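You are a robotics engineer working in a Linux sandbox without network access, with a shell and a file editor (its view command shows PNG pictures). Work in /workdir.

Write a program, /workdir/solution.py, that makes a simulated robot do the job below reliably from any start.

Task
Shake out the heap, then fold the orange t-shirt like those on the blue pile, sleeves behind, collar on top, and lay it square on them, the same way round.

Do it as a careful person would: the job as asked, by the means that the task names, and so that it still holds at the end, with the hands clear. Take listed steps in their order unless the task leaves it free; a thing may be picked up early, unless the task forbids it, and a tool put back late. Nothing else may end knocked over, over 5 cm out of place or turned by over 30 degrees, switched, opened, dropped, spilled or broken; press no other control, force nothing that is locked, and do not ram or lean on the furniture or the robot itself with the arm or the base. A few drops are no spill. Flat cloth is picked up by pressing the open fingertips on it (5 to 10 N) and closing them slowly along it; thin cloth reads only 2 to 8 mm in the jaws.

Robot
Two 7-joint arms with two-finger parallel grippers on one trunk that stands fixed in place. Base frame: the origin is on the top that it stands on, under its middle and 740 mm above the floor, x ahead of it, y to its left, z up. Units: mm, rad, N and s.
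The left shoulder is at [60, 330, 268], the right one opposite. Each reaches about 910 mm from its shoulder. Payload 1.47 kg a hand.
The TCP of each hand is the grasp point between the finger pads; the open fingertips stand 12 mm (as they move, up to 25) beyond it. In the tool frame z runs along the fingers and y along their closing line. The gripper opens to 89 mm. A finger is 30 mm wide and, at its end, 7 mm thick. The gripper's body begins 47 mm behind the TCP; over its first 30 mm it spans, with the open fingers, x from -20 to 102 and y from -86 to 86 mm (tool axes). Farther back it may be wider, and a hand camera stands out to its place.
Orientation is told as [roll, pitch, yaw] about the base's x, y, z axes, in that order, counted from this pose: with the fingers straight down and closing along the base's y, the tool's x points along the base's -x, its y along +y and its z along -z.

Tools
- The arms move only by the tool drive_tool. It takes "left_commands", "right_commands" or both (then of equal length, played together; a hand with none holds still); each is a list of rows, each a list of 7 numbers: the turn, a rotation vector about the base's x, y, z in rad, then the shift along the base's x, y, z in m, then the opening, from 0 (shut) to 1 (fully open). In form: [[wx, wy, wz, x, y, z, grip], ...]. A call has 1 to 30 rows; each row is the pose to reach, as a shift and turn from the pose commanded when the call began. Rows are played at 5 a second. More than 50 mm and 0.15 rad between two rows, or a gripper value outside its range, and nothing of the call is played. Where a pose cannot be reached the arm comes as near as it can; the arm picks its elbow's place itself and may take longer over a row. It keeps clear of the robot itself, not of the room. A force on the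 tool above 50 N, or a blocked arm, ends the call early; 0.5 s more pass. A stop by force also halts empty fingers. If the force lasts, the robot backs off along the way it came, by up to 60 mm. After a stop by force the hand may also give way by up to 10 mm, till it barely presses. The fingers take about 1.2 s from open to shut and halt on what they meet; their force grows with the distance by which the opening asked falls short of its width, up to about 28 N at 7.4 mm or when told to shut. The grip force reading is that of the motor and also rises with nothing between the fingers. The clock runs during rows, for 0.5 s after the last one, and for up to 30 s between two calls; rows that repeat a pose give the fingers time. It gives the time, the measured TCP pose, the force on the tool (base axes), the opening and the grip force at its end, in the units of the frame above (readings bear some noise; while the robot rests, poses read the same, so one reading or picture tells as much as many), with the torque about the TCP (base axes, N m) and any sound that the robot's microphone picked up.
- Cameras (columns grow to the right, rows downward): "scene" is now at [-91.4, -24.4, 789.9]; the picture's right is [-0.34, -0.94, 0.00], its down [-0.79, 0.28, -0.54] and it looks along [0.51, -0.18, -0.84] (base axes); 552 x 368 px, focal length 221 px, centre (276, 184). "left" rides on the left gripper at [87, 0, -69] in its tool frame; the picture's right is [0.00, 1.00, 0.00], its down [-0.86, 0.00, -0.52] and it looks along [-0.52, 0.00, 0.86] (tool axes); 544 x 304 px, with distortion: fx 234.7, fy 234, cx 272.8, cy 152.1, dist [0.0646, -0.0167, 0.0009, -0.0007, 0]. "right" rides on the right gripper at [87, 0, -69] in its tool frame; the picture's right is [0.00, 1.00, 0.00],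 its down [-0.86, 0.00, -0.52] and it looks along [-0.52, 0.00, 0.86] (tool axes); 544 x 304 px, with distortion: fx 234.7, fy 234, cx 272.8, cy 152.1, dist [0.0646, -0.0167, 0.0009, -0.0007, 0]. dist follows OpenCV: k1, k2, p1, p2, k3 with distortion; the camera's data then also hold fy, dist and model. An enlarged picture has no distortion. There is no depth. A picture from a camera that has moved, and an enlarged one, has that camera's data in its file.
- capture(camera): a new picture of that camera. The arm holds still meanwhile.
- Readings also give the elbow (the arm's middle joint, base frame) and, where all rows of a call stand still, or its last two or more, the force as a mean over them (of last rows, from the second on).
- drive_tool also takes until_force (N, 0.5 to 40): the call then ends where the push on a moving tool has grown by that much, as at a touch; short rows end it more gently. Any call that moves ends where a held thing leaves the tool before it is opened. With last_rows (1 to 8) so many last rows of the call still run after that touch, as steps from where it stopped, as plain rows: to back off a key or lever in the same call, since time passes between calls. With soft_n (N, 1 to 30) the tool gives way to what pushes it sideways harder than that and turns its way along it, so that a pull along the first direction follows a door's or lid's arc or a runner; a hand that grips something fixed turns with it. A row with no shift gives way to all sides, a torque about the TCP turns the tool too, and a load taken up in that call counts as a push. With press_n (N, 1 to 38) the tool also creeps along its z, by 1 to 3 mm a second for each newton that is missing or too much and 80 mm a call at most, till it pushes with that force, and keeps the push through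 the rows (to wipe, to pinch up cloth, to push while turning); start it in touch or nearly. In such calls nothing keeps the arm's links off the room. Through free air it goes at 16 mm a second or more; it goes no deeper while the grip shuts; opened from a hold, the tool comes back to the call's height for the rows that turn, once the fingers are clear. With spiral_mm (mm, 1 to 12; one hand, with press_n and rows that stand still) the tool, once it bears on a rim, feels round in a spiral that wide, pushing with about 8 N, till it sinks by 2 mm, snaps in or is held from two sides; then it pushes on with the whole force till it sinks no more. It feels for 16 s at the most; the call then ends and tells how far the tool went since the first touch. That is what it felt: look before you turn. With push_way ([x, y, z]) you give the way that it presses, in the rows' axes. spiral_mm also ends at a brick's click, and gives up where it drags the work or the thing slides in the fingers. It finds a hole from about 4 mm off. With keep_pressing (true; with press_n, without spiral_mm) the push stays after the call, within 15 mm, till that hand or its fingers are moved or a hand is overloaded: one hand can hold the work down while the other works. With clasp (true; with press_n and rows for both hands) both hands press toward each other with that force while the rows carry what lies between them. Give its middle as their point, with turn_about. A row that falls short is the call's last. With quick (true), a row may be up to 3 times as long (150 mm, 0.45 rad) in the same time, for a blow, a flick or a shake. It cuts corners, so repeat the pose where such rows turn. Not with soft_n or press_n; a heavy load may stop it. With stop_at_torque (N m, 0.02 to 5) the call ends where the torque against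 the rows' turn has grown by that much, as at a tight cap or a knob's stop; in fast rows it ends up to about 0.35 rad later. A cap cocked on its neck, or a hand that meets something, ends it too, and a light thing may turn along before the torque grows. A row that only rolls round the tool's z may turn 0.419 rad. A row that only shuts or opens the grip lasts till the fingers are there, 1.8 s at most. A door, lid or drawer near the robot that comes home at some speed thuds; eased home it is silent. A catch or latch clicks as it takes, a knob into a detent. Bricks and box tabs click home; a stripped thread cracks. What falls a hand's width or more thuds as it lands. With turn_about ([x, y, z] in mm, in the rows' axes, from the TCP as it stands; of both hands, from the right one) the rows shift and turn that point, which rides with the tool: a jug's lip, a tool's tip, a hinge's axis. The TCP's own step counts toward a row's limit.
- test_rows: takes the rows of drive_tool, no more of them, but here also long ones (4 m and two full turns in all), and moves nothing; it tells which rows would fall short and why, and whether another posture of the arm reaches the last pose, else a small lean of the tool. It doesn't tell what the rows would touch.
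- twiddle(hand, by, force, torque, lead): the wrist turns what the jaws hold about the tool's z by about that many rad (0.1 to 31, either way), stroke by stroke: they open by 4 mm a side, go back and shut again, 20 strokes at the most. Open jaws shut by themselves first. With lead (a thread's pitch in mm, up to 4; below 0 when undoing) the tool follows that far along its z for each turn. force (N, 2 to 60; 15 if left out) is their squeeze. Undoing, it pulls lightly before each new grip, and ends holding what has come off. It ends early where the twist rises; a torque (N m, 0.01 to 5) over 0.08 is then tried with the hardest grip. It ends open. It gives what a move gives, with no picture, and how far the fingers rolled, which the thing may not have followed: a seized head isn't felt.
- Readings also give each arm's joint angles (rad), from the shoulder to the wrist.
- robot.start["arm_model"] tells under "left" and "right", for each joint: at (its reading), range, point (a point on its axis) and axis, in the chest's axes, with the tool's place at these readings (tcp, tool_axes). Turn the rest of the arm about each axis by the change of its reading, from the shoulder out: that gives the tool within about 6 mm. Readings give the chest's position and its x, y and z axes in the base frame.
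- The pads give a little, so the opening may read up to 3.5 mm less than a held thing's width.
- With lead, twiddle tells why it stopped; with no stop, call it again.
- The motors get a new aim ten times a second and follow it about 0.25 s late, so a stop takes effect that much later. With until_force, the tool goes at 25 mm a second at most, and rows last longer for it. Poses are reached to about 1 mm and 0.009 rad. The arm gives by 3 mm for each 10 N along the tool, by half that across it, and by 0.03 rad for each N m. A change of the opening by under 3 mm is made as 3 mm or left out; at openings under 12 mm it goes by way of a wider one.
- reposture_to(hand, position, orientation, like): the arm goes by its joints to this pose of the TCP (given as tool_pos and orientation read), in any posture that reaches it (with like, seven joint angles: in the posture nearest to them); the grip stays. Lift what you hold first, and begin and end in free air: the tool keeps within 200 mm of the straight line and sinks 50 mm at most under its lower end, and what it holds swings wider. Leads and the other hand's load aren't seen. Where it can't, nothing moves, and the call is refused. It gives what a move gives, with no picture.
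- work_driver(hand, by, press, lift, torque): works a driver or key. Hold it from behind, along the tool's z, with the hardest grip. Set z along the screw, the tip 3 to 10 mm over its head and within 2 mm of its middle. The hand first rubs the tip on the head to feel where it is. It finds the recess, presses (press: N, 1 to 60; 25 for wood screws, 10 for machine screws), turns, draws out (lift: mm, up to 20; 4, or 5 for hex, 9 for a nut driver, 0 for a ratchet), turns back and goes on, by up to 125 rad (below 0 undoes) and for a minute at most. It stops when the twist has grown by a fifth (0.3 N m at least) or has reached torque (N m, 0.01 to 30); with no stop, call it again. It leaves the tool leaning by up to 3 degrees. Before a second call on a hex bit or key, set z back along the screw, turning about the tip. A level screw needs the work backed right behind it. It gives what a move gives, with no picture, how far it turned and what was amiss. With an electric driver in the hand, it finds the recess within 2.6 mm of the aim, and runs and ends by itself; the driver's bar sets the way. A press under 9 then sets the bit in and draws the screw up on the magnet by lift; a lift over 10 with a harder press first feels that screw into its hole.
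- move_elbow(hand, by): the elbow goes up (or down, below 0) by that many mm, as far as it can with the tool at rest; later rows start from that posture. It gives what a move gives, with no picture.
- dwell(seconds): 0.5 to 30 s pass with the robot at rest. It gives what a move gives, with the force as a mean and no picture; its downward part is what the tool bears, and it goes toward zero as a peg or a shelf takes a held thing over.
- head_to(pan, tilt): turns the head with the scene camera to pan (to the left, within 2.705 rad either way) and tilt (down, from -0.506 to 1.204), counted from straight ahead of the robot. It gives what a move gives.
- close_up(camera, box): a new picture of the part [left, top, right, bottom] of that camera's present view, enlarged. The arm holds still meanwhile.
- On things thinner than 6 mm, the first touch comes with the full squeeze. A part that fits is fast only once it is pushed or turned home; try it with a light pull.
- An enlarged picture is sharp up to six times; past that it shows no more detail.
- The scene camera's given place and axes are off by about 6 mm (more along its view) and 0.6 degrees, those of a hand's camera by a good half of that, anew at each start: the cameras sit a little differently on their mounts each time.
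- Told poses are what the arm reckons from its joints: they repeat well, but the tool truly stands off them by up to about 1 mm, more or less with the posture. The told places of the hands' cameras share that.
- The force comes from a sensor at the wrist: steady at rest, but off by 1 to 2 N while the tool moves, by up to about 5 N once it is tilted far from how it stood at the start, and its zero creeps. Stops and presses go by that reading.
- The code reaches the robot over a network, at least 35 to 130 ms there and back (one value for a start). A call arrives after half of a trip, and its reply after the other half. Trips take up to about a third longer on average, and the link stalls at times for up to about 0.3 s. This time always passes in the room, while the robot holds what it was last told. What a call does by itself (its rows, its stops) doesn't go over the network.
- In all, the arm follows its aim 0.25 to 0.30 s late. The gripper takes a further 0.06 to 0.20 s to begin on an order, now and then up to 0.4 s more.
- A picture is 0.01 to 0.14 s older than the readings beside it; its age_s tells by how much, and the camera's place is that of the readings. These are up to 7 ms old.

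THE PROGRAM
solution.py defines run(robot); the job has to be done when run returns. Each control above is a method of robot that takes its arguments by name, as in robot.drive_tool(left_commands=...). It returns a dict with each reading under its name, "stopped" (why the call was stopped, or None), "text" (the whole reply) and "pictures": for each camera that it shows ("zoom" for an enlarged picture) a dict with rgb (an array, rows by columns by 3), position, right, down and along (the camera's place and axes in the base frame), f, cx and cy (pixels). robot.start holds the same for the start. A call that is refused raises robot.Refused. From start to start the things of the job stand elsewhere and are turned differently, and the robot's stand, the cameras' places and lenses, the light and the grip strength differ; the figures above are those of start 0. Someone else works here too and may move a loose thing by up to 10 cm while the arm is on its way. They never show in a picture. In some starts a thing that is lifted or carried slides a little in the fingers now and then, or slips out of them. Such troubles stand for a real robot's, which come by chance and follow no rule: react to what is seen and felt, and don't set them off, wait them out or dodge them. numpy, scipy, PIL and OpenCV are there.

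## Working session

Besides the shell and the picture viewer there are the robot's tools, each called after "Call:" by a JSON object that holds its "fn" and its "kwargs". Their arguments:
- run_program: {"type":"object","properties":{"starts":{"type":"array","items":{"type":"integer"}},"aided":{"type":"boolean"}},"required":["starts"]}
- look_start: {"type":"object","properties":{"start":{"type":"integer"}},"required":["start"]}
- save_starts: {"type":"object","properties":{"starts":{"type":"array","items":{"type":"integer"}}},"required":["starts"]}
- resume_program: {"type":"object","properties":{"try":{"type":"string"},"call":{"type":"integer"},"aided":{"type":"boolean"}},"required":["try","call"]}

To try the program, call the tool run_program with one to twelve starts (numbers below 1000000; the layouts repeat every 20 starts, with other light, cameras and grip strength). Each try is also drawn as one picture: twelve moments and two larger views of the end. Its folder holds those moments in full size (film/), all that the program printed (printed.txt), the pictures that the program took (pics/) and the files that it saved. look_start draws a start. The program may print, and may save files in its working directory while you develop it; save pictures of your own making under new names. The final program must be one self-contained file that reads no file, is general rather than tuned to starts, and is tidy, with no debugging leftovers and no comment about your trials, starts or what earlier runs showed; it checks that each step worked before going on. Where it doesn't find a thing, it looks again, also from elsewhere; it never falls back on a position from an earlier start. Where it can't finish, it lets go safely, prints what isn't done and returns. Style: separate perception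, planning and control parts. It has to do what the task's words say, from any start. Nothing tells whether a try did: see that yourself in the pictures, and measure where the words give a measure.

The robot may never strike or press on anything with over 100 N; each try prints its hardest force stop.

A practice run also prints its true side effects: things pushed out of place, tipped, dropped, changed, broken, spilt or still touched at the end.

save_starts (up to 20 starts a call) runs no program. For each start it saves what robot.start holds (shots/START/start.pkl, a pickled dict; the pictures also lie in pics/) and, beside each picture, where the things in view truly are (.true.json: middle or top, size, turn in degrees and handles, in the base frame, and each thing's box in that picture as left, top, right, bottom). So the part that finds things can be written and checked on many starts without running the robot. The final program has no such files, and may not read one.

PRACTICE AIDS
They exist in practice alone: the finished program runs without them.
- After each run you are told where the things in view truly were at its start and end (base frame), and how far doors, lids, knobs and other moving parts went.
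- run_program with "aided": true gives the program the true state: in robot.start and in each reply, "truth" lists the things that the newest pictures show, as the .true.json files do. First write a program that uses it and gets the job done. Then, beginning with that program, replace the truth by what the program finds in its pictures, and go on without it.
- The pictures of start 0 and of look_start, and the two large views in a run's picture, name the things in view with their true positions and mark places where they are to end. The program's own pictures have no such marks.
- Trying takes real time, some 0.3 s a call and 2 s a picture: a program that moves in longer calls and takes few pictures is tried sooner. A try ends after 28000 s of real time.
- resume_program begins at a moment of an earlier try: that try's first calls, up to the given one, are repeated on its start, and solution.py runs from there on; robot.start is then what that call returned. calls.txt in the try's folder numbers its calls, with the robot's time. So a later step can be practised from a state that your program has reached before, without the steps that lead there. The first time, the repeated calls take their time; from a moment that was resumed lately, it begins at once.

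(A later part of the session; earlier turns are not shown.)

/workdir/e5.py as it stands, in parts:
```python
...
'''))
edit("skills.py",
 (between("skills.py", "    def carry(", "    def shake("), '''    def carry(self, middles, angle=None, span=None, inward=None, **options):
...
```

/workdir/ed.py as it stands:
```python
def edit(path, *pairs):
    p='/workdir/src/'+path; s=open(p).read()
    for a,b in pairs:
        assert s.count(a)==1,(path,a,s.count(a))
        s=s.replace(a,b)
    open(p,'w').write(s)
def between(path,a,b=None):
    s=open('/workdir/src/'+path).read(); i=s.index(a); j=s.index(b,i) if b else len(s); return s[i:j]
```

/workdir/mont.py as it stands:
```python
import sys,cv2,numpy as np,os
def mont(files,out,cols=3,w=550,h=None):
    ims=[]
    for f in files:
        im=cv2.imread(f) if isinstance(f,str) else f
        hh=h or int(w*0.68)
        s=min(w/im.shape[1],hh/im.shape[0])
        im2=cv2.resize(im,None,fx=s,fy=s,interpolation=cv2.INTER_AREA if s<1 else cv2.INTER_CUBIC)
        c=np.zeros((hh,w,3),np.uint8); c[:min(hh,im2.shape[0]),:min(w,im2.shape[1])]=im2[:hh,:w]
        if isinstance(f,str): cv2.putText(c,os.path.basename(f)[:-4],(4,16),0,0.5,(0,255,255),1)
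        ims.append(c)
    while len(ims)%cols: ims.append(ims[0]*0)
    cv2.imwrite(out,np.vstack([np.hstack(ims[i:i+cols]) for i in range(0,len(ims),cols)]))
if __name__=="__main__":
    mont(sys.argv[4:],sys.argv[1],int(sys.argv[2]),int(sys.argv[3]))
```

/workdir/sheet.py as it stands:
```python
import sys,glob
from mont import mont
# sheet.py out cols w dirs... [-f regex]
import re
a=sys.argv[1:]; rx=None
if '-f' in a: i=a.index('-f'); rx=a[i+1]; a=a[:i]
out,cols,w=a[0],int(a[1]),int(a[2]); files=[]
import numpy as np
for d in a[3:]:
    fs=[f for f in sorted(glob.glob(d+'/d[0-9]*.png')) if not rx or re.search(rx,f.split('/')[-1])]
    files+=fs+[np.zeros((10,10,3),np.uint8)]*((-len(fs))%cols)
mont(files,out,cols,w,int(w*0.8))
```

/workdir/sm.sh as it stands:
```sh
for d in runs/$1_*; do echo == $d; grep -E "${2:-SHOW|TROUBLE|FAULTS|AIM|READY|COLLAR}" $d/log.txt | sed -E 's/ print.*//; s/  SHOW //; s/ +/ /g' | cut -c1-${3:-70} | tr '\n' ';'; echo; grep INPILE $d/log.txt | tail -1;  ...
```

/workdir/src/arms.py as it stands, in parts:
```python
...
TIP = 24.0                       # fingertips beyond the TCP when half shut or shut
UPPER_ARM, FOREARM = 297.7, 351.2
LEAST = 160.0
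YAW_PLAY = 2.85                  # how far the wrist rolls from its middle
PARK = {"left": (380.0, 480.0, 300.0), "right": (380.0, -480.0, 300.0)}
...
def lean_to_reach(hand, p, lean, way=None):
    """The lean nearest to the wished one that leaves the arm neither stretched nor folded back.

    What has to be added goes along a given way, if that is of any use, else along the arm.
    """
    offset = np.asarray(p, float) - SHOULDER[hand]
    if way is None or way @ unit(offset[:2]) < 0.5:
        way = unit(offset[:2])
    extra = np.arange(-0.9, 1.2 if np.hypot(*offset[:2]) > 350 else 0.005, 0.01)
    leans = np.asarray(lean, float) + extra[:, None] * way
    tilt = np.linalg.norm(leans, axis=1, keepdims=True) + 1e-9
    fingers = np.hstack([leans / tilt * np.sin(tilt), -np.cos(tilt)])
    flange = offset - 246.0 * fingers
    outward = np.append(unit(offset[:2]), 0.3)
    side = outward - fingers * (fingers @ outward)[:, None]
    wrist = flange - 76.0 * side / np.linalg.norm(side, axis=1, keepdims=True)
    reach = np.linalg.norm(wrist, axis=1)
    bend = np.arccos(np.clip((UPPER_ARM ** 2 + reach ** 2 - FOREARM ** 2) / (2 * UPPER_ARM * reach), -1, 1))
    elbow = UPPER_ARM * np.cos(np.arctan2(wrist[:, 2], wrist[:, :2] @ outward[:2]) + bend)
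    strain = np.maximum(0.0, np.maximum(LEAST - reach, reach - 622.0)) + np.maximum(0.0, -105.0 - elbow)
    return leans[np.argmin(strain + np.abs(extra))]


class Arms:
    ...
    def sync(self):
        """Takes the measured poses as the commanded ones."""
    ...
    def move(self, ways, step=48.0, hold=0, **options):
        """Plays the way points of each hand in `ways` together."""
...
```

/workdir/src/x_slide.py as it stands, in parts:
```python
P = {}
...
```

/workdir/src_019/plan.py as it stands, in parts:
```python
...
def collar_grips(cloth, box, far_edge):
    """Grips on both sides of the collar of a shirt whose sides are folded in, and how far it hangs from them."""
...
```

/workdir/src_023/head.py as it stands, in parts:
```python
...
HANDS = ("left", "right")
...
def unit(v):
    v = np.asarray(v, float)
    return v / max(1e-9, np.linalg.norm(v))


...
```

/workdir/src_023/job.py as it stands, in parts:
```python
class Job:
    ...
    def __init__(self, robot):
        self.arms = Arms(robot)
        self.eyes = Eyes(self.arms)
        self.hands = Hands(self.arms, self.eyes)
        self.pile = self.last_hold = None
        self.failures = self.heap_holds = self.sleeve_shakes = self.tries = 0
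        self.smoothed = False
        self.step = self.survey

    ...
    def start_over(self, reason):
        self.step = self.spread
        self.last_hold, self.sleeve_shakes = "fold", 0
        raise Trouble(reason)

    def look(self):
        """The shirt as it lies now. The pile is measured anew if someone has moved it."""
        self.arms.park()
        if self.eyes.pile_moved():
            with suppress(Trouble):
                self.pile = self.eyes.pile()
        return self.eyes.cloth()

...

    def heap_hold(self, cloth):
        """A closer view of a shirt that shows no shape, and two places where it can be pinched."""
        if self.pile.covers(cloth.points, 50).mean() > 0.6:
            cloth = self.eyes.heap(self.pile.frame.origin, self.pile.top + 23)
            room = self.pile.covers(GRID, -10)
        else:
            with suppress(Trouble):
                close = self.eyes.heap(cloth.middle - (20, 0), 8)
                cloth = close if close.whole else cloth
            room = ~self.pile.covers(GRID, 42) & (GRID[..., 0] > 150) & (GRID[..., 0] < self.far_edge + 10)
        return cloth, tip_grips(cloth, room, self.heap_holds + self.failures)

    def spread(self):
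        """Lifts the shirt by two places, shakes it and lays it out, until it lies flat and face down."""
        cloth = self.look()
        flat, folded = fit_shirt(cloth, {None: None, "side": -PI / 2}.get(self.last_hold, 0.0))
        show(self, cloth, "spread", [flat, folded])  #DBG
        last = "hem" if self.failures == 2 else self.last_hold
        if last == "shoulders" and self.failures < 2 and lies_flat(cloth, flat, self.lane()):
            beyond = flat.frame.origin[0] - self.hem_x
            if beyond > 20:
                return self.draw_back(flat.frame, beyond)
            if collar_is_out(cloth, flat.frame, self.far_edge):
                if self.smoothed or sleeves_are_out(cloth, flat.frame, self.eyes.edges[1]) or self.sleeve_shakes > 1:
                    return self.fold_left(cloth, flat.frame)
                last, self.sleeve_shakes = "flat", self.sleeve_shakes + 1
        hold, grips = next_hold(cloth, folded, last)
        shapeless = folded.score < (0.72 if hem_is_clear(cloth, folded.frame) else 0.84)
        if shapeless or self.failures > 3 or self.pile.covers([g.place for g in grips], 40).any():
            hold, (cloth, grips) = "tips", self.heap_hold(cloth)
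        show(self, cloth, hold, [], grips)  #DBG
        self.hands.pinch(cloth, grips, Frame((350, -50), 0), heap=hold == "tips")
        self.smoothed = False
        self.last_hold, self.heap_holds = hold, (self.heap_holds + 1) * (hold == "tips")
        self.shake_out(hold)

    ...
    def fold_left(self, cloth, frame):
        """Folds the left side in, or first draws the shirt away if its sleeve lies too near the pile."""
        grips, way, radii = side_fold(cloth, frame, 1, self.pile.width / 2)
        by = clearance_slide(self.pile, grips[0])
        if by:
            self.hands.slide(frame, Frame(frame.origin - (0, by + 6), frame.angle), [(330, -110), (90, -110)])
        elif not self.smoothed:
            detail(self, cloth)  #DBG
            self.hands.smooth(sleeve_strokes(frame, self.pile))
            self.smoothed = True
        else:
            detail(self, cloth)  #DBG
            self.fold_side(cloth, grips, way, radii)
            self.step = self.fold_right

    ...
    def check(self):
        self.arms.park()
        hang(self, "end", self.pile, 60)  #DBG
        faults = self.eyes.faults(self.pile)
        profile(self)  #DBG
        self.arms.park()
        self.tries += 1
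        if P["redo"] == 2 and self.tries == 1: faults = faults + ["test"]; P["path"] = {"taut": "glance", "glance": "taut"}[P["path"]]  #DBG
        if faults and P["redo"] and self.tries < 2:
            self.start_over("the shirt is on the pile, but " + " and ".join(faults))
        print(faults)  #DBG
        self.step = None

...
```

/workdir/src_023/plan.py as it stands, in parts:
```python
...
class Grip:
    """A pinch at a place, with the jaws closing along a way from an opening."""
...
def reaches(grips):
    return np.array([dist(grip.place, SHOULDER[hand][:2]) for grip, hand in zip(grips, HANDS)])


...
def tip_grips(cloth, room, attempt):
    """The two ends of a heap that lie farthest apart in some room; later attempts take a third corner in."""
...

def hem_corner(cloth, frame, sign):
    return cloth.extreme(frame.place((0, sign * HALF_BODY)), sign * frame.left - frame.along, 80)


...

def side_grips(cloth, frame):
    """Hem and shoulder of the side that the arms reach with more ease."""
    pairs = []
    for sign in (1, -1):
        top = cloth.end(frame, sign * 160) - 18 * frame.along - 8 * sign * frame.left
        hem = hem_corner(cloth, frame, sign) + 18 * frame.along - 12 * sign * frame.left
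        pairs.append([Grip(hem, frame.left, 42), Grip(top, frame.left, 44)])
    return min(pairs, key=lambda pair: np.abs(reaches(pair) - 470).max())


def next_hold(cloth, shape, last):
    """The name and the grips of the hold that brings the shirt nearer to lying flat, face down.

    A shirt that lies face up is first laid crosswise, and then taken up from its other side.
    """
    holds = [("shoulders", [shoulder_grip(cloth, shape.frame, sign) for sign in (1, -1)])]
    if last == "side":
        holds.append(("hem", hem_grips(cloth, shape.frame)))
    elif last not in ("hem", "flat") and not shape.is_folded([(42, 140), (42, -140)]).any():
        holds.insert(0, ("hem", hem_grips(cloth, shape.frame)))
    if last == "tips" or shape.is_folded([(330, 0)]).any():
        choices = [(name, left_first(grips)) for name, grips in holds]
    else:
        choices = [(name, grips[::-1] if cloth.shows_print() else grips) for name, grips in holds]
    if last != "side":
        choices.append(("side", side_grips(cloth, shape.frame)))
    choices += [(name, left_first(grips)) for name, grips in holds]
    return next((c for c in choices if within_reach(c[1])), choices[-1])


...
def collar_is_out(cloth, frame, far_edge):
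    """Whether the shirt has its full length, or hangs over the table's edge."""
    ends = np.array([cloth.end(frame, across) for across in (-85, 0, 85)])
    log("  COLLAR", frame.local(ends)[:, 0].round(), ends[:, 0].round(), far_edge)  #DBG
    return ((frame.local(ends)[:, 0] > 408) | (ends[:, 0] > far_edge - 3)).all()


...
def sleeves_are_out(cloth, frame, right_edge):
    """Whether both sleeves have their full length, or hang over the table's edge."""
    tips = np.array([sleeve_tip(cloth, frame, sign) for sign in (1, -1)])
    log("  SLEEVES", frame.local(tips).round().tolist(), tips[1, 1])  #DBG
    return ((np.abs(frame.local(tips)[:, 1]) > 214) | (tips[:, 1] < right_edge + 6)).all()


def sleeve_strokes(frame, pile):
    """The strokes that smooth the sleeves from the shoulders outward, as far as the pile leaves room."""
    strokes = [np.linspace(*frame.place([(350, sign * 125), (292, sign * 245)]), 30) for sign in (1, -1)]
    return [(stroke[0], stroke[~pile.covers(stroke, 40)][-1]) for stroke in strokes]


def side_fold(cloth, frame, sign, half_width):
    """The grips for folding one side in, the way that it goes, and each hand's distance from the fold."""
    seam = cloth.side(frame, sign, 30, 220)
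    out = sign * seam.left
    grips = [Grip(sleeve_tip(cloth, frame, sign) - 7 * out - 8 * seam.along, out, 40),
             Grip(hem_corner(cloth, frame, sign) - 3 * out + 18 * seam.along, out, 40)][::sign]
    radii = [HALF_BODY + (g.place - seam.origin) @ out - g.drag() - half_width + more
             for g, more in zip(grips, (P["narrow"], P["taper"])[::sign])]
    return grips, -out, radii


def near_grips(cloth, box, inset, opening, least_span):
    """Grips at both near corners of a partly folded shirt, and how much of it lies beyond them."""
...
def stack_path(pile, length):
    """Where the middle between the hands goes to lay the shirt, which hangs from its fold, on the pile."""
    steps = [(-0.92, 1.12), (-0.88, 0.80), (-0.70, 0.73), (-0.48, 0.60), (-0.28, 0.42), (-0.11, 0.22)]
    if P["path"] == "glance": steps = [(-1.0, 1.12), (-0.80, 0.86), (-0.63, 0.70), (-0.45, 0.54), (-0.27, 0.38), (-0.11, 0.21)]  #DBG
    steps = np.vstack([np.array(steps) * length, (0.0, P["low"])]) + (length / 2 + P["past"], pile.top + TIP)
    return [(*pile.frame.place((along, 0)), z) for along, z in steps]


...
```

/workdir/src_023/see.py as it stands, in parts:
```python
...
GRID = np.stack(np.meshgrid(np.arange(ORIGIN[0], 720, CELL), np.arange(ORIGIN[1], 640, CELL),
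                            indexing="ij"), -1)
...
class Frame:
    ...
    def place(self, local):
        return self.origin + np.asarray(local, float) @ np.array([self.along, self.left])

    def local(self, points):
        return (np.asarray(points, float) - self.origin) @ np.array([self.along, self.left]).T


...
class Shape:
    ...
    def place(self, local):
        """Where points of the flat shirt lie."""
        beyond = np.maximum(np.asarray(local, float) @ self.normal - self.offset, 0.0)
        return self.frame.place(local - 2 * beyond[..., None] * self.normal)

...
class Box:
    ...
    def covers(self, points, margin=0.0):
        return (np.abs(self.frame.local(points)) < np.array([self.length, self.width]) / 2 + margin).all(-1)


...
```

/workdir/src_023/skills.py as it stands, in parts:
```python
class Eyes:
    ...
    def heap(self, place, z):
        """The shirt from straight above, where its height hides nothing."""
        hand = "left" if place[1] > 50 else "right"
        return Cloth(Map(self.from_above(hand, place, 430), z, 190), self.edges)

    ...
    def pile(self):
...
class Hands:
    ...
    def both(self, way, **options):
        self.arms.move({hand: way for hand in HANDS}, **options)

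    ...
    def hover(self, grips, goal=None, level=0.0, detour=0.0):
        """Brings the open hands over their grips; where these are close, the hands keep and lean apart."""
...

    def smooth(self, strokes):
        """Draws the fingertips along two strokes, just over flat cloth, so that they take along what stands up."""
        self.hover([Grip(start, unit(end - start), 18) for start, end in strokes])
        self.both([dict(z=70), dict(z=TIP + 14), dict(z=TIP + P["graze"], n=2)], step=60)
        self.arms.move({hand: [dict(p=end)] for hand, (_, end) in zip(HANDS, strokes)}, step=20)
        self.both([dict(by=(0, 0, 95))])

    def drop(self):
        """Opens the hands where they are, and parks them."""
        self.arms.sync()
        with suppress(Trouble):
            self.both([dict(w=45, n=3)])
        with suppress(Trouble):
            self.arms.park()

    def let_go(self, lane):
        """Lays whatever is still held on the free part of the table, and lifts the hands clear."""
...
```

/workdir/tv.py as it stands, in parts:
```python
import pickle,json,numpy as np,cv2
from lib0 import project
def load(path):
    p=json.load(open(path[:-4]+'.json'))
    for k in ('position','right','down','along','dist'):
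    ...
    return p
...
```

```bash
cd /workdir && cat > e6.py <<'E'
from ed import edit, between
edit('arms.py',("np.maximum(LEAST - reach,","np.maximum(185.0 - reach,"),("LEAST = 160.0\n",""))
edit('plan.py',
 (between('plan.py','def side_grips','def next_hold'),'''def side_grips(cloth, frame):
    """Hem and shoulder of either side; first the side that the arms reach with more ease."""
    pairs = []
    for sign in (1, -1):
        top = cloth.end(frame, sign * 160) - 18 * frame.along - 8 * sign * frame.left
        hem = hem_corner(cloth, frame, sign) + 18 * frame.along - 12 * sign * frame.left
        pairs.append([Grip(hem, frame.left, 42), Grip(top, frame.left, 44)])
    return sorted(pairs, key=lambda pair: np.abs(reaches(pair) - 470).max())


'''),
 ('elif last not in ("hem", "flat") and','elif last != "hem" and'),
 ('choices.append(("side", side_grips(cloth, shape.frame)))','choices += [("side", grips) for grips in side_grips(cloth, shape.frame)]'),
 (between('plan.py','def sleeve_strokes','def side_fold'),'''def sleeve_strokes(frame, pile, right_edge):
    """The strokes that smooth the sleeves outward, as far as the pile and the table leave room."""
    strokes = [np.linspace(*frame.place([(322, sign * 120), (312, sign * 250)]), 30) for sign in (1, -1)]
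    return [(stroke[0], stroke[np.argmin([*(~pile.covers(stroke, 40) & (stroke[:, 1] > right_edge + 5)), 0]) - 1])
            for stroke in strokes]


'''),
 ('def hem_corner(','''def collar_grips(cloth, frame):
    """Two places at the near end of a shirt that lies on the pile."""
    across = frame.local(cloth.middle)[1] + np.array([72, -72])
    station = max(frame.local(cloth.end(frame, b, -1))[0] for b in across) + 28
    return [Grip(frame.place((station, b)), frame.along, 44) for b in across]


def hem_corner('''),
 ('''    if P["path"] == "glance": steps = [(-1.0, 1.12), (-0.80, 0.86), (-0.63, 0.70), (-0.45, 0.54), (-0.27, 0.38), (-0.11, 0.21)]  #DBG
''',''))
edit('skills.py',
 (between('skills.py','    def smooth','    def drop'),'''    def smooth(self, strokes):
        """Each hand in turn draws its fingertips lightly along a stroke, while the other holds the cloth down."""
        self.hover([Grip(start, unit(end - start), 18) for start, end in strokes])
        self.both([dict(z=70), dict(z=TIP + 16)], step=60)
        for hand, holder, (start, end) in zip(HANDS, HANDS[::-1], strokes):
            self.arms.move({holder: [dict(z=TIP + 4), dict(n=4)]}, press_n=8, keep_pressing=True)
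            if P["iron"]:  #DBG
                self.arms.move({hand: [dict(z=TIP + 6), dict(n=2), dict(p=end)]}, step=16, press_n=P["iron"])  #DBG
            else:  #DBG
                self.arms.move({hand: [dict(z=TIP + 6, n=2), dict(p=end)]}, step=20)
            self.arms.move({hand: [dict(z=70), dict(p=start), dict(z=TIP + 16)]}, step=60)
            self.arms.move({holder: [dict(z=TIP + 16)]})
            self.arms.sync()
        self.both([dict(z=self.HOVER)])

'''))
edit('job.py',
 (between('job.py','    def heap_hold','    def spread'),'''    def heap_hold(self, cloth):
        """A closer view of a shirt that shows no shape, and two places where it can be pinched."""
        if self.pile.covers(cloth.points, 50).mean() > 0.6:
            cloth = self.eyes.heap(self.pile.frame.origin, self.pile.top + 23)
            return cloth, collar_grips(cloth, self.pile.frame)
        with suppress(Trouble):
            close = self.eyes.heap(cloth.middle - (20, 0), 8)
            cloth = close if close.whole else cloth
        room = ~self.pile.covers(GRID, 42) & (GRID[..., 0] > 150) & (GRID[..., 0] < self.far_edge + 10)
        return cloth, tip_grips(cloth, room, self.heap_holds + self.failures)

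'''),
 (between('job.py','            if collar_is_out','        hold, grips = next_hold'),'''            sleeves_do = sleeves_are_out(cloth, flat.frame, self.eyes.edges[1]) or self.new_lays > 1
            if collar_is_out(cloth, flat.frame, self.far_edge) and (sleeves_do or not self.smoothed):
                if P["redo"] == 2 and self.tries: self.step = None; return  #DBG
                return self.fold_left(cloth, flat.frame)
            self.new_lays += 1
'''),
 ('self.heap_holds = self.sleeve_shakes = self.tries','self.heap_holds = self.new_lays = self.tries'),
 ('self.last_hold, self.sleeve_shakes = "fold", 0','self.last_hold, self.new_lays = "fold", 0'),
 ('sleeve_strokes(frame, self.pile)','sleeve_strokes(frame, self.pile, self.eyes.edges[1])'),
 ('''        self.pile = self.eyes.pile()
        grips, beyond = near_grips(cloth, box, P["inset"]''','''        if max(abs(box.length - self.pile.length), abs(box.width - self.pile.width)) > 26 or box.fill < 0.82:
            self.start_over("the folded shirt has not the pile's shape")
        self.pile = self.eyes.pile()
        grips, beyond = near_grips(cloth, box, P["inset"]'''),
 ('''faults = faults + ["test"]; P["path"] = {"taut": "glance", "glance": "taut"}[P["path"]]  #DBG''','''faults = faults + ["test"]  #DBG'''))
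E
python3 e6.py && cat > src/var.py <<'E'
FIRST_RUN = 18
VARIANTS = dict(inset=[5], open=[36], low=[18], sweep=[25], taut=[4], brush=[15], short=[0.3], shoulder=[152], redo=[0], steps=[20],
  more=[-5], past=[-15], narrow=[5], taper=[19], inward=[0.13], iron=[2, 0], resume=["fold_half"], last=["fold"], edge=[0])
E
sh b.sh; cat mock.py | head -70; grep -h "packet" runs/02[0-3]*/log.txt | grep SHOW | cut -c1-40 | awk '{print $4,$5,$6}' | tr '\n' ';'
```

```text
"""Dry run with a scripted series of drawn shirts: checks row limits, reach and python errors."""
import sys,os,pickle,numpy as np,importlib.util,shutil,glob
from scipy.spatial.transform import Rotation as Rot
sys.path.insert(0,'/workdir')
import tv
class Refused(Exception): pass
class Mock:
    Refused=Refused
    def __init__(s):
        s.start=pickle.load(open('/workdir/shots/0/start.pkl','rb')); s.t=0
        s.s={k:v for k,v in s.start.items() if k!='pictures'}
    def out(s,**k): s.s['time']=round(s.t,1); return dict(s.s,pictures={},stopped=None,**k)
    def drive_tool(s,quick=False,**k):
        for h in('left','right'):
            rows=k.get(h+'_commands')
            if not rows: continue
            assert 1<=len(rows)<=30
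            r=np.array([[0]*7]+rows); mm=3 if quick else 1
            assert np.all(np.linalg.norm(np.diff(r[:,3:6],axis=0),axis=1)<=0.05*mm+1e-9),'shift'
            assert np.all(np.linalg.norm(np.diff(r[:,:3],axis=0),axis=1)<=0.15*mm+1e-9),('turn',np.linalg.norm(np.diff(r[:,:3],axis=0),axis=1))
            s.s[h+'_tool_pos']=list(np.array(s.s[h+'_tool_pos'])+r[-1,3:6]*1000)
            R=Rot.from_rotvec(r[-1,:3])*Rot.from_euler('xyz',s.s[h+'_orientation'])
            s.s[h+'_orientation']=list(R.as_euler('xyz'))
            s.s[h+'_width']=max(4,round(r[-1,6]*88.8,1)); n=len(rows)
            yaw=s.s[h+'_orientation'][2]; roll=m.wrap(yaw-m.middle_yaw(h,s.s[h+'_tool_pos']))
            f=R.apply([0,0,-1.]); s.s[h+'_joint angles']=[0,0,0,0,0,np.arccos(min(1,-f[2])),roll*(1 if h=='left' else -1)]
        s.t+=0.6+0.2*n; return s.out()
    def reposture_to(s,hand,position,orientation,like):
        s.s[hand+'_tool_pos']=position; s.s[hand+'_orientation']=orientation; s.s[hand+'_joint angles']=like; s.t+=2.3; return s.out()
    def capture(s,camera): return dict(stopped=None,pictures={camera:tv.load(D+'003_scene.png')})
    def close_up(s,camera,box): return dict(stopped=None,pictures={'zoom':tv.load(D+'004_zoom.png')})
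    def __getattr__(s,n): return lambda **k:s.out()
D='/workdir/runs/007_start108/pics/'
if __name__=='__main__':
    d='/workdir/tmp/mock_start'+sys.argv[1]; shutil.rmtree(d,ignore_errors=True); os.makedirs(d); os.chdir(d)
    sp=importlib.util.spec_from_file_location('sol','/workdir/solution.py'); m=importlib.util.module_from_spec(sp); sp.loader.exec_module(m)
    px,py,pa=[float(v) for v in sys.argv[2:5]] if len(sys.argv)>2 else (375,380,124)
    def pile(self):
        o=m.Frame((px,py),np.radians(pa-90)).place([(-110,60),(-95,92),(110,92),(110,-92),(-95,-92),(-110,-60)]); return m.Pile(o,42.)
    m.Eyes.pile=pile
    m.Eyes.check=lambda self,c,g,w:[x.place for x in g]
    m.Eyes.heap=lambda self,p,z:(self.from_above('right',p,430),self.last)[1]
    m.Eyes.pile_moved=lambda self:False
    m.Eyes.faults=lambda self,p:[self.from_above('left',p.frame.origin,420,turned=t) for t in (0,1)] and []
    class V: pass
    def drawn(self,polys,fish=None):
        v=V(); v.z=5; v.seen=np.ones(m.GRID.shape[:2],bool); v.orange=np.any([m.painted(p) for p in polys if len(p)>2],0); v.white=~v.seen
        if fish is not None: v.white=np.linalg.norm(m.GRID-fish,axis=2)<30
        v.rgb=np.dstack([v.orange*200]*3).astype(np.uint8); c=m.Cloth(v,self.edges); c.by_head=True; return c
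    faceup=len(sys.argv)>5
    def script(self):
        y=min(-20,m.free_lane(pile(0),m.SHIRT,172,38).origin[1]); g=m.free_lane(pile(0),m.clipped(m.SHIRT,np.array([0,1.]),92),150,18,(0,-0.08,-0.16)); y2=g.origin[1]; print('lanes',y,y2,g.angle)
        yield m.Cloth(m.Map(tv.load(D+'004_zoom.png'),5),self.edges)
        yield drawn(self,m.Shape(520,y,0,0,50).parts())
        if faceup:
            yield drawn(self,m.Shape(385,y,0).parts(),(440,y))
            yield drawn(self,m.Shape(370,np.clip(y,-190,-120)-25,-np.pi/2).parts(),(370,y))
        yield drawn(self,m.Shape(395,y,0).parts())
        yield drawn(self,m.Shape(440,y,0).parts())
        yield drawn(self,m.Shape(385,y,0).parts())
        yield drawn(self,m.Shape(385,y,0).parts())
        if y<y2-35: yield drawn(self,m.Shape(375,y,0,np.pi/2,92).parts()); y=y2
        yield drawn(self,m.Shape(375,y,0,np.pi/2,92).parts())
        strip=m.clipped(m.clipped(m.SHIRT,np.array([0,1.]),92),np.array([0,-1.]),92)
        yield drawn(self,[strip+(170,y)])
        yield drawn(self,[m.clipped(strip,np.array([-1.,0]),-210)+(130,y)])
    def cloth(self):
        self.arms.park()
        if not hasattr(self,'gen'): self.gen=script(self)
        c=self.last=next(self.gen); return c
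225 169 91;222 183 92;222 194 90;221 175 93;219 172 91;224 177 90;226 186 93;228 174 92;219 179 90;220 176 93;
```

```bash
cd /workdir && python3 mock.py 480 374 275 101 f 2>&1 | tail -3; grep -E "SHOW|TROUBLE|Error" tmp/mock_start480/log.txt | cut -c1-60 | tr '\n' ';'; python3 mock.py 503 354 228 77 2>&1 | tail -3; grep -E "SHOW|TROUBLE|Error" tmp/mock_start503/log.txt | cut -c1-40 | tr '\n' ';'
```

```text
lanes -70.0 -10.0 0.0
[]
mock ok 320.2000000000003
  SHOW 1 spread 0.340 0.527 [ 333. -160.   13.    0.  400.] ;  SHOW 2 tips  print 0.0;  SHOW 3 spread 0.844 0.997 [293. -70.   0.   0. 400.] [294.;  SHOW 4 hem  print 0.0;  SHOW 5 spread 0.997 0.997 [161. -69.   0.   0. 400.] [161.;  SHOW 6 side  print 2788.0;  SHOW 7 spread 0.996 0.997 [371.  79. -90.   0. 400.] [372.;  SHOW 8 hem  print 2788.0;  SHOW 9 spread 0.997 0.997 [170. -69.   0.   0. 400.] [170.;  SHOW 10 shoulders  print 0.0;  SHOW 11 spread 0.997 0.998 [219. -69.   0.   0. 400.] [216;  SHOW 12 spread 0.997 0.997 [161. -69.   0.   0. 400.] [161;  SHOW 14 spread 0.997 0.997 [161. -69.   0.   0. 400.] [161;  SHOW 16 side 108 63 print 0.0;  SHOW 17 left folded 0.997 [151. -71.   0.  90.  90.] print;  SHOW 18 left folded 0.997 [151. -11.   0.  90.  90.] print;  SHOW 19 side 61 108 print 0.0;  SHOW 20 strip 446 184 97 print 0.0;  SHOW 22 half 186 print 0.0;  SHOW 23 packet 236 184 94 print 0.0;  SHOW 25 stack 231 print 0.0;lanes -150.0 -10.0 0.0
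[]
mock ok 259.4000000000002
  SHOW 1 spread 0.340 0.527 [ 333. -160.;  SHOW 2 tips  print 0.0;  SHOW 3 spread 0.844 0.997 [ 293. -150.;  SHOW 4 hem  print 0.0;  SHOW 5 spread 0.997 0.997 [ 170. -149.;  SHOW 6 shoulders  print 0.0;  SHOW 7 spread 0.997 0.998 [ 219. -149.;  SHOW 8 spread 0.997 0.997 [ 161. -149.;  SHOW 10 spread 0.997 0.997 [ 161. -149;  SHOW 12 side 108 63 print 0.0;  SHOW 13 left folded 0.997 [ 151. -151.;  SHOW 14 left folded 0.997 [151. -11.  ;  SHOW 15 side 61 108 print 0.0;  SHOW 16 strip 446 184 97 print 0.0;  SHOW 18 half 186 print 0.0;  SHOW 19 packet 236 184 94 print 0.0;  SHOW 21 stack 231 print 0.0;
```

Call:
{"fn": "run_program", "kwargs": {"starts": [480,503,526,550,574,595], "aided": true}}

```text
start 480: the program ran to its end; ended at 367 s after 209 calls; force stops 0; side effects: none; picture: runs/025_start480/film.png
truly, at the start (base frame, mm): orange t-shirt middle [392.0, -119.0, 32.0], its own corners (two of the hem, then the upper outer ends) [[471.0, -115.0, 1.0], [399.0, -124.0, 1.0], [343.0, -21.0, 1.0], [447.0, -196.0, 1.0]], the middle of its top edge [308.0, -97.0, 5.0], 20% lying open
truly, at the end (base frame, mm): orange t-shirt middle [381.0, 378.0, 51.0], its own corners (two of the hem, then the upper outer ends) [[385.0, 260.0, 2.0], [295.0, 390.0, 48.0], [343.0, 336.0, 47.0], [345.0, 282.0, 43.0]], the middle of its top edge [261.0, 338.0, 39.0], 35% lying open; folded blue t-shirt middle [376.0, 380.0, 31.0], turned 124.0 degrees; folded blue t-shirt middle [371.0, 375.0, 10.0], turned 121.0 degrees; yellow dish towel middle [181.0, 691.0, 29.0], its own corners [[67.0, 745.0, 6.0], [165.0, 699.0, 1.0], [259.0, 643.0, 1.0], [150.0, 630.0, 1.0]], 16% lying open
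["its size is not the pile's"]

start 503: the program ran to its end; ended at 674 s after 366 calls; force stops 1, the hardest at 50 N; side effects: none; picture: runs/025_start503/film.png
truly, at the start (base frame, mm): orange t-shirt middle [392.0, -119.0, 32.0], its own corners (two of the hem, then the upper outer ends) [[471.0, -115.0, 1.0], [399.0, -124.0, 1.0], [343.0, -21.0, 1.0], [447.0, -196.0, 1.0]], the middle of its top edge [308.0, -97.0, 5.0], 20% lying open
truly, at the end (base frame, mm): orange t-shirt middle [455.0, -121.0, 1.0], its own corners (two of the hem, then the upper outer ends) [[235.0, -274.0, 13.0], [238.0, 48.0, 3.0], [557.0, 90.0, 6.0], [562.0, -351.0, 7.0]], the middle of its top edge [599.0, -127.0, -59.0], 88% lying open; folded blue t-shirt middle [419.0, 251.0, 31.0], turned 96.0 degrees; folded blue t-shirt middle [407.0, 242.0, 10.0], turned 93.0 degrees
stopped in row 9 (right hand): the force on the tool passed 
Not done: the shirt is not folded on the pile (stopped in row 9 (right hand): the force on the tool passed its limit at 50 N (the readings are from after the stop); the commanded pose is now the measured one).

start 526: the program ran to its end; ended at 553 s after 305 calls; force stops 0; side effects: none; picture: runs/025_start526/film.png
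truly, at the start (base frame, mm): orange t-shirt middle [392.0, -119.0, 32.0], its own corners (two of the hem, then the upper outer ends) [[471.0, -115.0, 1.0], [399.0, -124.0, 1.0], [343.0, -21.0, 1.0], [447.0, -196.0, 1.0]], the middle of its top edge [308.0, -97.0, 5.0], 20% lying open
truly, at the end (base frame, mm): orange t-shirt middle [460.0, 333.0, 55.0], its own corners (two of the hem, then the upper outer ends) [[358.0, 276.0, 55.0], [376.0, 377.0, 48.0], [419.0, 275.0, 66.0], [436.0, 354.0, 49.0]], the middle of its top edge [347.0, 326.0, 43.0], 27% lying open; folded blue t-shirt middle [446.0, 333.0, 31.0], turned 90.0 degrees; folded blue t-shirt middle [436.0, 330.0, 10.0], turned 88.0 degrees; yellow dish towel middle [181.0, 691.0, 29.0], its own corners [[67.0, 745.0, 6.0], [165.0, 699.0, 1.0], [259.0, 643.0, 1.0], [150.0, 630.0, 1.0]], 16% lying open
[]

start 550: the program ran to its end; ended at 473 s after 272 calls; force stops 0; side effects: none; picture: runs/025_start550/film.png
truly, at the start (base frame, mm): orange t-shirt middle [398.0, -101.0, 32.0], its own corners (two of the hem, then the upper outer ends) [[319.0, -105.0, 1.0], [391.0, -96.0, 1.0], [447.0, -199.0, 1.0], [343.0, -24.0, 1.0]], the middle of its top edge [482.0, -123.0, 5.0], 20% lying open
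truly, at the end (base frame, mm): orange t-shirt middle [423.0, 259.0, 55.0], its own corners (two of the hem, then the upper outer ends) [[339.0, 206.0, 48.0], [349.0, 317.0, 46.0], [404.0, 200.0, 67.0], [357.0, 291.0, 53.0]], the middle of its top edge [297.0, 259.0, 43.0], 29% lying open; folded blue t-shirt middle [403.0, 256.0, 31.0], turned 96.0 degrees; folded blue t-shirt middle [391.0, 248.0, 10.0], turned 93.0 degrees; yellow dish towel middle [181.0, 691.0, 29.0], its own corners [[67.0, 745.0, 6.0], [165.0, 699.0, 1.0], [259.0, 643.0, 1.0], [150.0, 630.0, 1.0]], 16% lying open
[]

start 574: the program ran to its end; ended at 413 s after 245 calls; force stops 0; side effects: none; picture: runs/025_start574/film.png
truly, at the start (base frame, mm): orange t-shirt middle [392.0, -119.0, 32.0], its own corners (two of the hem, then the upper outer ends) [[471.0, -115.0, 1.0], [399.0, -124.0, 1.0], [343.0, -21.0, 1.0], [447.0, -196.0, 1.0]], the middle of its top edge [308.0, -97.0, 5.0], 20% lying open; folded blue t-shirt middle [416.0, 265.0, 31.0], turned 92.0 degrees; folded blue t-shirt middle [406.0, 261.0, 10.0], turned 89.0 degrees
truly, at the end (base frame, mm): orange t-shirt middle [428.0, 267.0, 56.0], its own corners (two of the hem, then the upper outer ends) [[356.0, 199.0, 55.0], [345.0, 286.0, 45.0], [393.0, 220.0, 69.0], [370.0, 317.0, 62.0]], the middle of its top edge [314.0, 286.0, 43.0], 27% lying open; folded blue t-shirt middle [416.0, 265.0, 31.0], turned 92.0 degrees; folded blue t-shirt middle [406.0, 261.0, 10.0], turned 89.0 degrees; yellow dish towel middle [181.0, 691.0, 29.0], its own corners [[67.0, 745.0, 6.0], [165.0, 699.0, 1.0], [259.0, 643.0, 1.0], [150.0, 630.0, 1.0]], 16% lying open
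[]

start 595: the program ran to its end; ended at 533 s after 305 calls; force stops 0; side effects: none; picture: runs/025_start595/film.png
truly, at the start (base frame, mm): orange t-shirt middle [392.0, -119.0, 32.0], its own corners (two of the hem, then the upper outer ends) [[471.0, -115.0, 1.0], [399.0, -124.0, 1.0], [343.0, -21.0, 1.0], [447.0, -196.0, 1.0]], the middle of its top edge [308.0, -97.0, 5.0], 20% lying open
truly, at the end (base frame, mm): orange t-shirt middle [384.0, 300.0, 55.0], its own corners (two of the hem, then the upper outer ends) [[295.0, 285.0, 49.0], [336.0, 354.0, 57.0], [337.0, 285.0, 65.0], [352.0, 324.0, 47.0]], the middle of its top edge [273.0, 347.0, 43.0], 30% lying open; folded blue t-shirt middle [374.0, 304.0, 31.0], turned 72.0 degrees; folded blue t-shirt middle [364.0, 302.0, 10.0], turned 69.0 degrees; yellow dish towel middle [181.0, 691.0, 29.0], its own corners [[67.0, 745.0, 6.0], [165.0, 699.0, 1.0], [259.0, 643.0, 1.0], [150.0, 630.0, 1.0]], 16% lying open
[]
```

```bash
cd /workdir; sh sm.sh 025 'SHOW|TROUBLE|FAULTS|COLLAR|SLEEVES' 62; python3 sheet.py s.png 6 330 runs/025_start{480,526,550,574,595} -f 'h_packet|h_mid|h_down|h_end|result|profile'
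```

```text
== runs/025_start480
1 spread 0.338 0.528 [ 340. -176. 17. 0. 400.] [328. -6. -21. ;2 tips ;3 spread 0.838 0.882 [325. -26. 0. 0. 400.] [319. -29. 3. -1. ;4 hem ;5 spread 0.947 0.960 [161. -14. -1. 0. 400.] [160. -13. -1. 81;6 shoulders ;7 spread 0.974 0.978 [223. -23. 2. 0. 400.] [223. -22. 1. 0. 1;8 spread 0.977 0.978 [164. -24. 1. 0. 400.] [164. -24. 1. 336.; SLEEVES [[330.0, 249.0], [343.0, -217.0]] -236.0; COLLAR [427. 428. 431.] [592. 592. 594.] 584.0;10 spread 0.956 0.964 [175. -19. 0. 0. 400.] [174. -21. 0. 339; SLEEVES [[325.0, 253.0], [311.0, -231.0]] -250.0; COLLAR [413. 417. 419.] [588. 592. 594.] 584.0;12 side 134 61;13 left folded 0.973 [170. -9. 0. 91. 85.];14 side 59 119;15 strip 436 178 91;17 half 173;18 packet 228 178 92;20 stack 217; FAULTS beyond [[3.0, 17.0], [16.0, 15.0]] size [18. 33.] fill;
  INPILE own [[-59, -104, 2], [-61, 53, 48], [-51, -18, 47], [-80, -63, 43]] box [[106, -80], [116, 80], [-98, 118], [-91, -127]] neck [-118, 29, 39] top 73.0 pile seen [1, 0, 0]
== runs/025_start503
1 spread 0.341 0.561 [ 335. -188. 8. 0. 400.] [ 278. -139. -31;2 tips ;3 spread 0.864 0.888 [ 337. -127. -0. 0. 400.] [ 337. -121. 0.;4 hem ;5 spread 0.909 0.943 [ 156. -107. -2. 0. 400.] [ 136. -103. -3;6 shoulders ;7 spread 0.963 0.969 [ 230. -108. 0. 0. 400.] [ 230. -113. 0. ;8 spread 0.956 0.964 [ 159. -111. 0. 0. 400.] [ 161. -118. 1. ; SLEEVES [[361.0, 199.0], [347.0, -231.0]] -342.0; COLLAR [421. 423. 423.] [580. 582. 582.] 582.0;10 spread 0.951 0.965 [ 160. -115. 2. 0. 400.] [ 155. -117. 2.; SLEEVES [[342.0, 209.0], [331.0, -243.0]] -348.0; COLLAR [420. 420. 421.] [582. 580. 578.] 582.0;11 hem ;12 spread 0.857 0.911 [184. -90. 0. 0. 400.] [184. -76. 0. 95.;13 shoulders ;14 spread 0.948 0.953 [ 227. -117. -3. 0. 400.] [ 227. -121. -;15 spread 0.941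 0.957 [ 159. -122. 0. 0. 400.] [ 157. -117. 0.; SLEEVES [[363.0, 190.0], [355.0, -196.0]] -318.0; COLLAR [419. 419. 421.] [578. 578. 580.] 578.0;17 spread 0.922 0.950 [ 183. -132. -1. 0. 400.] [ 183. -130. -;18 hem ;19 spread 0.879 0.915 [ 169. -103. 3. 0. 400.] [ 169. -106. 0.;20 shoulders ;21 spread 0.960 0.965 [ 229. -121. 3. 0. 400.] [ 227. -118. 3.;22 spread 0.962 0.968 [ 155. -125. 4. 0. 400.] [ 155. -125. 3.; SLEEVES [[363.0, 202.0], [348.0, -214.0]] -316.0; COLLAR [425. 424. 423.] [584. 578. 572.] 578.0; TROUBLE stopped in row 9 (right hand): the force on the tool ;24 spread 0.937 0.957 [ 175. -139. 5. 0. 400.] [ 161. -135. 3.; SLEEVES [[318.0, 225.0], [320.0, -225.0]] -338.0; COLLAR [402. 398. 397.] [582. 572. 564.] 578.0;25 hem ;26 spread 0.850 0.918 [ 162. -107. 2. 0. 400.] [ 118. -106. 3.;27 shoulders ;28 spread 0.973 0.974 [ 229. -112. -3. 0. 400.] [ 231. -112. -;29 spread 0.958 0.967 [ 159. -103. -4. 0. 400.] [ 160. -106. -; SLEEVES [[351.0, 211.0], [350.0, -220.0]] -348.0; COLLAR [421. 422. 421.] [572. 580. 584.] 578.0;31 spread 0.940 0.963 [ 171. -126. 0. 0. 400.] [ 171. -128. 0.; SLEEVES [[349.0, 212.0], [315.0, -224.0]] -350.0; COLLAR [403. 405. 405.] [574. 576. 576.] 578.0;32 hem ;33 spread 0.867 0.911 [ 173. -104. 4. 0. 400.] [ 131. -107. 4.;34 shoulders ;
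== runs/025_start526
1 spread 0.343 0.531 [ 338. -180. 11. 0. 400.] [ 682. -295. 16;2 tips ;3 spread 0.896 0.926 [334. -51. 1. 0. 400.] [333. -51. 0. 4. 5;4 hem ;5 spread 0.937 0.957 [170. -25. 0. 0. 400.] [171. -23. -2. 304;6 shoulders ;7 spread 0.970 0.973 [227. -37. 4. 0. 400.] [225. -38. 3. 340.;8 spread 0.968 0.973 [160. -40. 4. 0. 400.] [159. -41. 4. 278.; SLEEVES [[341.0, 242.0], [330.0, -208.0]] -224.0; COLLAR [429. 428. 429.] [594. 586. 582.] 582.0;9 spread 0.969 0.974 [162. -61. 4. 0. 400.] [162. -61. 3. 292.; SLEEVES [[333.0, 245.0], [369.0, -192.0]] -228.0; COLLAR [426. 424. 427.] [592. 584. 582.] 582.0;11 spread 0.921 0.950 [179. -87. 7. 0. 400.] [182. -88. 7. 327;12 hem ;13 spread 0.928 0.947 [160. -15. 0. 0. 400.] [146. -15. 0. 180;14 shoulders ;15 spread 0.976 0.977 [227. -33. 2. 0. 400.] [226. -29. 1. 15.;16 spread 0.975 0.977 [160. -31. 1. 0. 400.] [162. -32. 2. 282; SLEEVES [[337.0, 252.0], [345.0, -210.0]] -234.0; COLLAR [424. 428. 430.] [586. 588. 588.] 582.0;17 spread 0.969 0.971 [161. -53. 2. 0. 400.] [161. -55. 1. 266; SLEEVES [[334.0, 251.0], [348.0, -214.0]] -256.0; COLLAR [426. 425. 425.] [590. 586. 584.] 582.0;19 spread 0.950 0.962 [174. -57. 2. 0. 400.] [175. -56. 2. 335; SLEEVES [[330.0, 255.0], [330.0, -219.0]] -266.0; COLLAR [408. 412. 415.] [584. 586. 586.] 582.0;21 side 139 59;22 left folded 0.968 [167. -42. 0. 91. 89.];23 side 62 107;24 strip 437 170 93;26 half 178;27 packet 217 169 93;29 stack 207; FAULTS beyond [[3.0, -5.0], [-7.0, -5.0]] size [ -4. -10.] fi;
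  INPILE own [[-88, -57, 55], [-70, 44, 48], [-27, -58, 66], [-10, 21, 49]] box [[115, -76], [112, 83], [-94, 83], [-100, -84]] neck [-99, -7, 43] top 75.0 pile seen [1, 0, 0]
== runs/025_start550
1 spread 0.377 0.616 [ 328. -166. 16. 0. 400.] [313. -40. 2. 8;2 tips ;3 spread 0.766 0.839 [306. -84. 5. 0. 400.] [302. -82. 3. 359.;4 hem ;5 spread 0.917 0.936 [ 158. -101. 1. 0. 400.] [139. -97. -1. 1;6 side ;7 spread 0.937 0.964 [407. 72. -92. 0. 400.] [402. 73. -91. 87;8 hem ;9 spread 0.911 0.931 [145. -97. 0. 0. 400.] [ 145. -100. 0. 33;10 shoulders ;11 spread 0.974 0.979 [ 242. -125. 5. 0. 400.] [ 239. -126. 5.;12 spread 0.959 0.968 [ 165. -132. 5. 0. 400.] [ 162. -132. 5.; SLEEVES [[335.0, 238.0], [342.0, -234.0]] -336.0; COLLAR [407. 424. 422.] [578. 588. 578.] 580.0;14 spread 0.957 0.966 [ 162. -135. 7. 0. 400.] [ 165. -132. 5.; SLEEVES [[329.0, 247.0], [332.0, -245.0]] -340.0; COLLAR [413. 425. 423.] [582. 584. 572.] 580.0;15 spread 0.956 0.963 [ 166. -152. 5. 0. 400.] [ 158. -159. 7.; SLEEVES [[319.0, 251.0], [336.0, -242.0]] -364.0; COLLAR [410. 422. 419.] [582. 586. 576.] 580.0;17 side 134 58;18 left folded 0.966 [ 161. -139. 5. 90. 76.];19 left folded 0.961 [158. -10. 0. 91. 78.];20 side 63 130;21 strip 436 176 94;23 half 173;24 packet 228 178 91;26 stack 218; FAULTS beyond [[11.0, 9.0], [0.0, -1.0]] size [11. 8.] fill 0;
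  INPILE own [[-68, -43, 48], [-47, 66, 46], [-4, -55, 67], [-42, 39, 53]] box [[122, -75], [122, 80], [-113, 65], [-84, -93]] neck [-105, 14, 43] top 78.0 pile seen [3, -2, -1]
== runs/025_start574
1 spread 0.343 0.537 [ 328. -180. 20. 0. 400.] [320. -2. -21. ;2 tips ;3 spread 0.853 0.912 [ 303. -113. -5. 0. 400.] [ 301. -113. -3;4 hem ;5 spread 0.874 0.927 [ 153. -103. 1. 0. 400.] [ 159. -104. -1.;6 shoulders ;7 spread 0.942 0.962 [223. -95. 5. 0. 400.] [220. -90. 3. 276.;8 spread 0.972 0.978 [158. -96. 3. 0. 400.] [159. -96. 3. 333.; SLEEVES [[332.0, 238.0], [335.0, -235.0]] -314.0; COLLAR [422. 427. 427.] [584. 584. 580.] 580.0;9 spread 0.963 0.972 [ 155. -120. 4. 0. 400.] [ 157. -116. 2. ; SLEEVES [[332.0, 241.0], [333.0, -242.0]] -338.0; COLLAR [422. 425. 426.] [582. 578. 574.] 580.0;10 spread 0.964 0.970 [ 155. -134. 4. 0. 400.] [ 159. -130. 3.; SLEEVES [[331.0, 241.0], [330.0, -243.0]] -352.0; COLLAR [424. 424. 426.] [584. 578. 574.] 580.0;12 spread 0.952 0.961 [ 162. -130. 3. 0. 400.] [ 162. -130. 3.; SLEEVES [[329.0, 252.0], [334.0, -248.0]] -358.0; COLLAR [416. 418. 419.] [582. 580. 576.] 580.0;14 side 135 62;15 left folded 0.963 [ 160. -111. 2. 92. 78.];16 left folded 0.962 [161. -16. 1. 93. 79.];17 side 63 138;18 strip 437 169 92;20 half 174;21 packet 216 171 93;23 stack 205; FAULTS beyond [[1.0, 2.0], [-1.0, -4.0]] size [-0. -2.] fill ;
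  INPILE own [[-62, -63, 55], [-70, 23, 45], [-24, -44, 69], [-44, 53, 62]] box [[110, 79], [-93, 101], [-98, -76], [102, -78]] neck [-101, 24, 43] top 79.0 pile seen [0, -1, 0]
== runs/025_start595
1 spread 0.338 0.529 [ 346. -177. 17. 0. 400.] [335. -6. -21. ;2 tips ;3 spread 0.863 0.914 [320. -94. 1. 0. 400.] [317. -96. 3. 1. 4;4 hem ;5 spread 0.904 0.946 [141. -90. 0. 0. 400.] [128. -90. 0. 181.;6 shoulders ;7 spread 0.980 0.984 [229. -86. 0. 0. 400.] [224. -86. 0. 180.;8 spread 0.978 0.980 [164. -89. 1. 0. 400.] [164. -85. 0. 29. ; SLEEVES [[324.0, 224.0], [323.0, -222.0]] -306.0; COLLAR [425. 425. 426.] [590. 588. 588.] 584.0;9 spread 0.979 0.981 [ 166. -101. 1. 0. 400.] [ 166. -102. 1. ; SLEEVES [[321.0, 230.0], [325.0, -222.0]] -318.0; COLLAR [425. 420. 421.] [592. 586. 586.] 584.0;11 spread 0.944 0.960 [ 181. -117. 5. 0. 400.] [ 179. -117. 4.; SLEEVES [[334.0, 225.0], [309.0, -212.0]] -304.0; COLLAR [402. 410. 403.] [588. 590. 576.] 584.0;12 hem ;13 spread 0.903 0.959 [143. -85. 0. 0. 400.] [132. -85. 0. 184;14 shoulders ;15 spread 0.977 0.980 [232. -86. -1. 0. 400.] [230. -86. -1. 1;16 spread 0.976 0.980 [165. -86. 0. 0. 400.] [164. -87. -0. 32; SLEEVES [[327.0, 232.0], [349.0, -220.0]] -306.0; COLLAR [427. 423. 419.] [592. 588. 584.] 584.0;18 spread 0.960 0.967 [169. -86. 0. 0. 400.] [169. -84. 0. 19.; SLEEVES [[321.0, 240.0], [333.0, -226.0]] -312.0; COLLAR [417. 413. 411.] [586. 582. 580.] 584.0;20 side 122 60;21 left folded 0.975 [165. -64. -3. 94. 89.];22 left folded 0.977 [162. -13. 1. 92. 88.];23 side 61 114;24 strip 436 181 91;26 half 176;27 packet 226 182 91;29 stack 210; FAULTS beyond [[7.0, 6.0], [2.0, 1.0]] size [9. 7.] fill 0.88;
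  INPILE own [[-69, -42, 49], [-51, 35, 57], [-29, -29, 65], [-27, 12, 47]] box [[121, 76], [-97, 97], [-107, -90], [103, -91]] neck [-109, 9, 43] top 75.0 pile seen [1, -2, 0]
```

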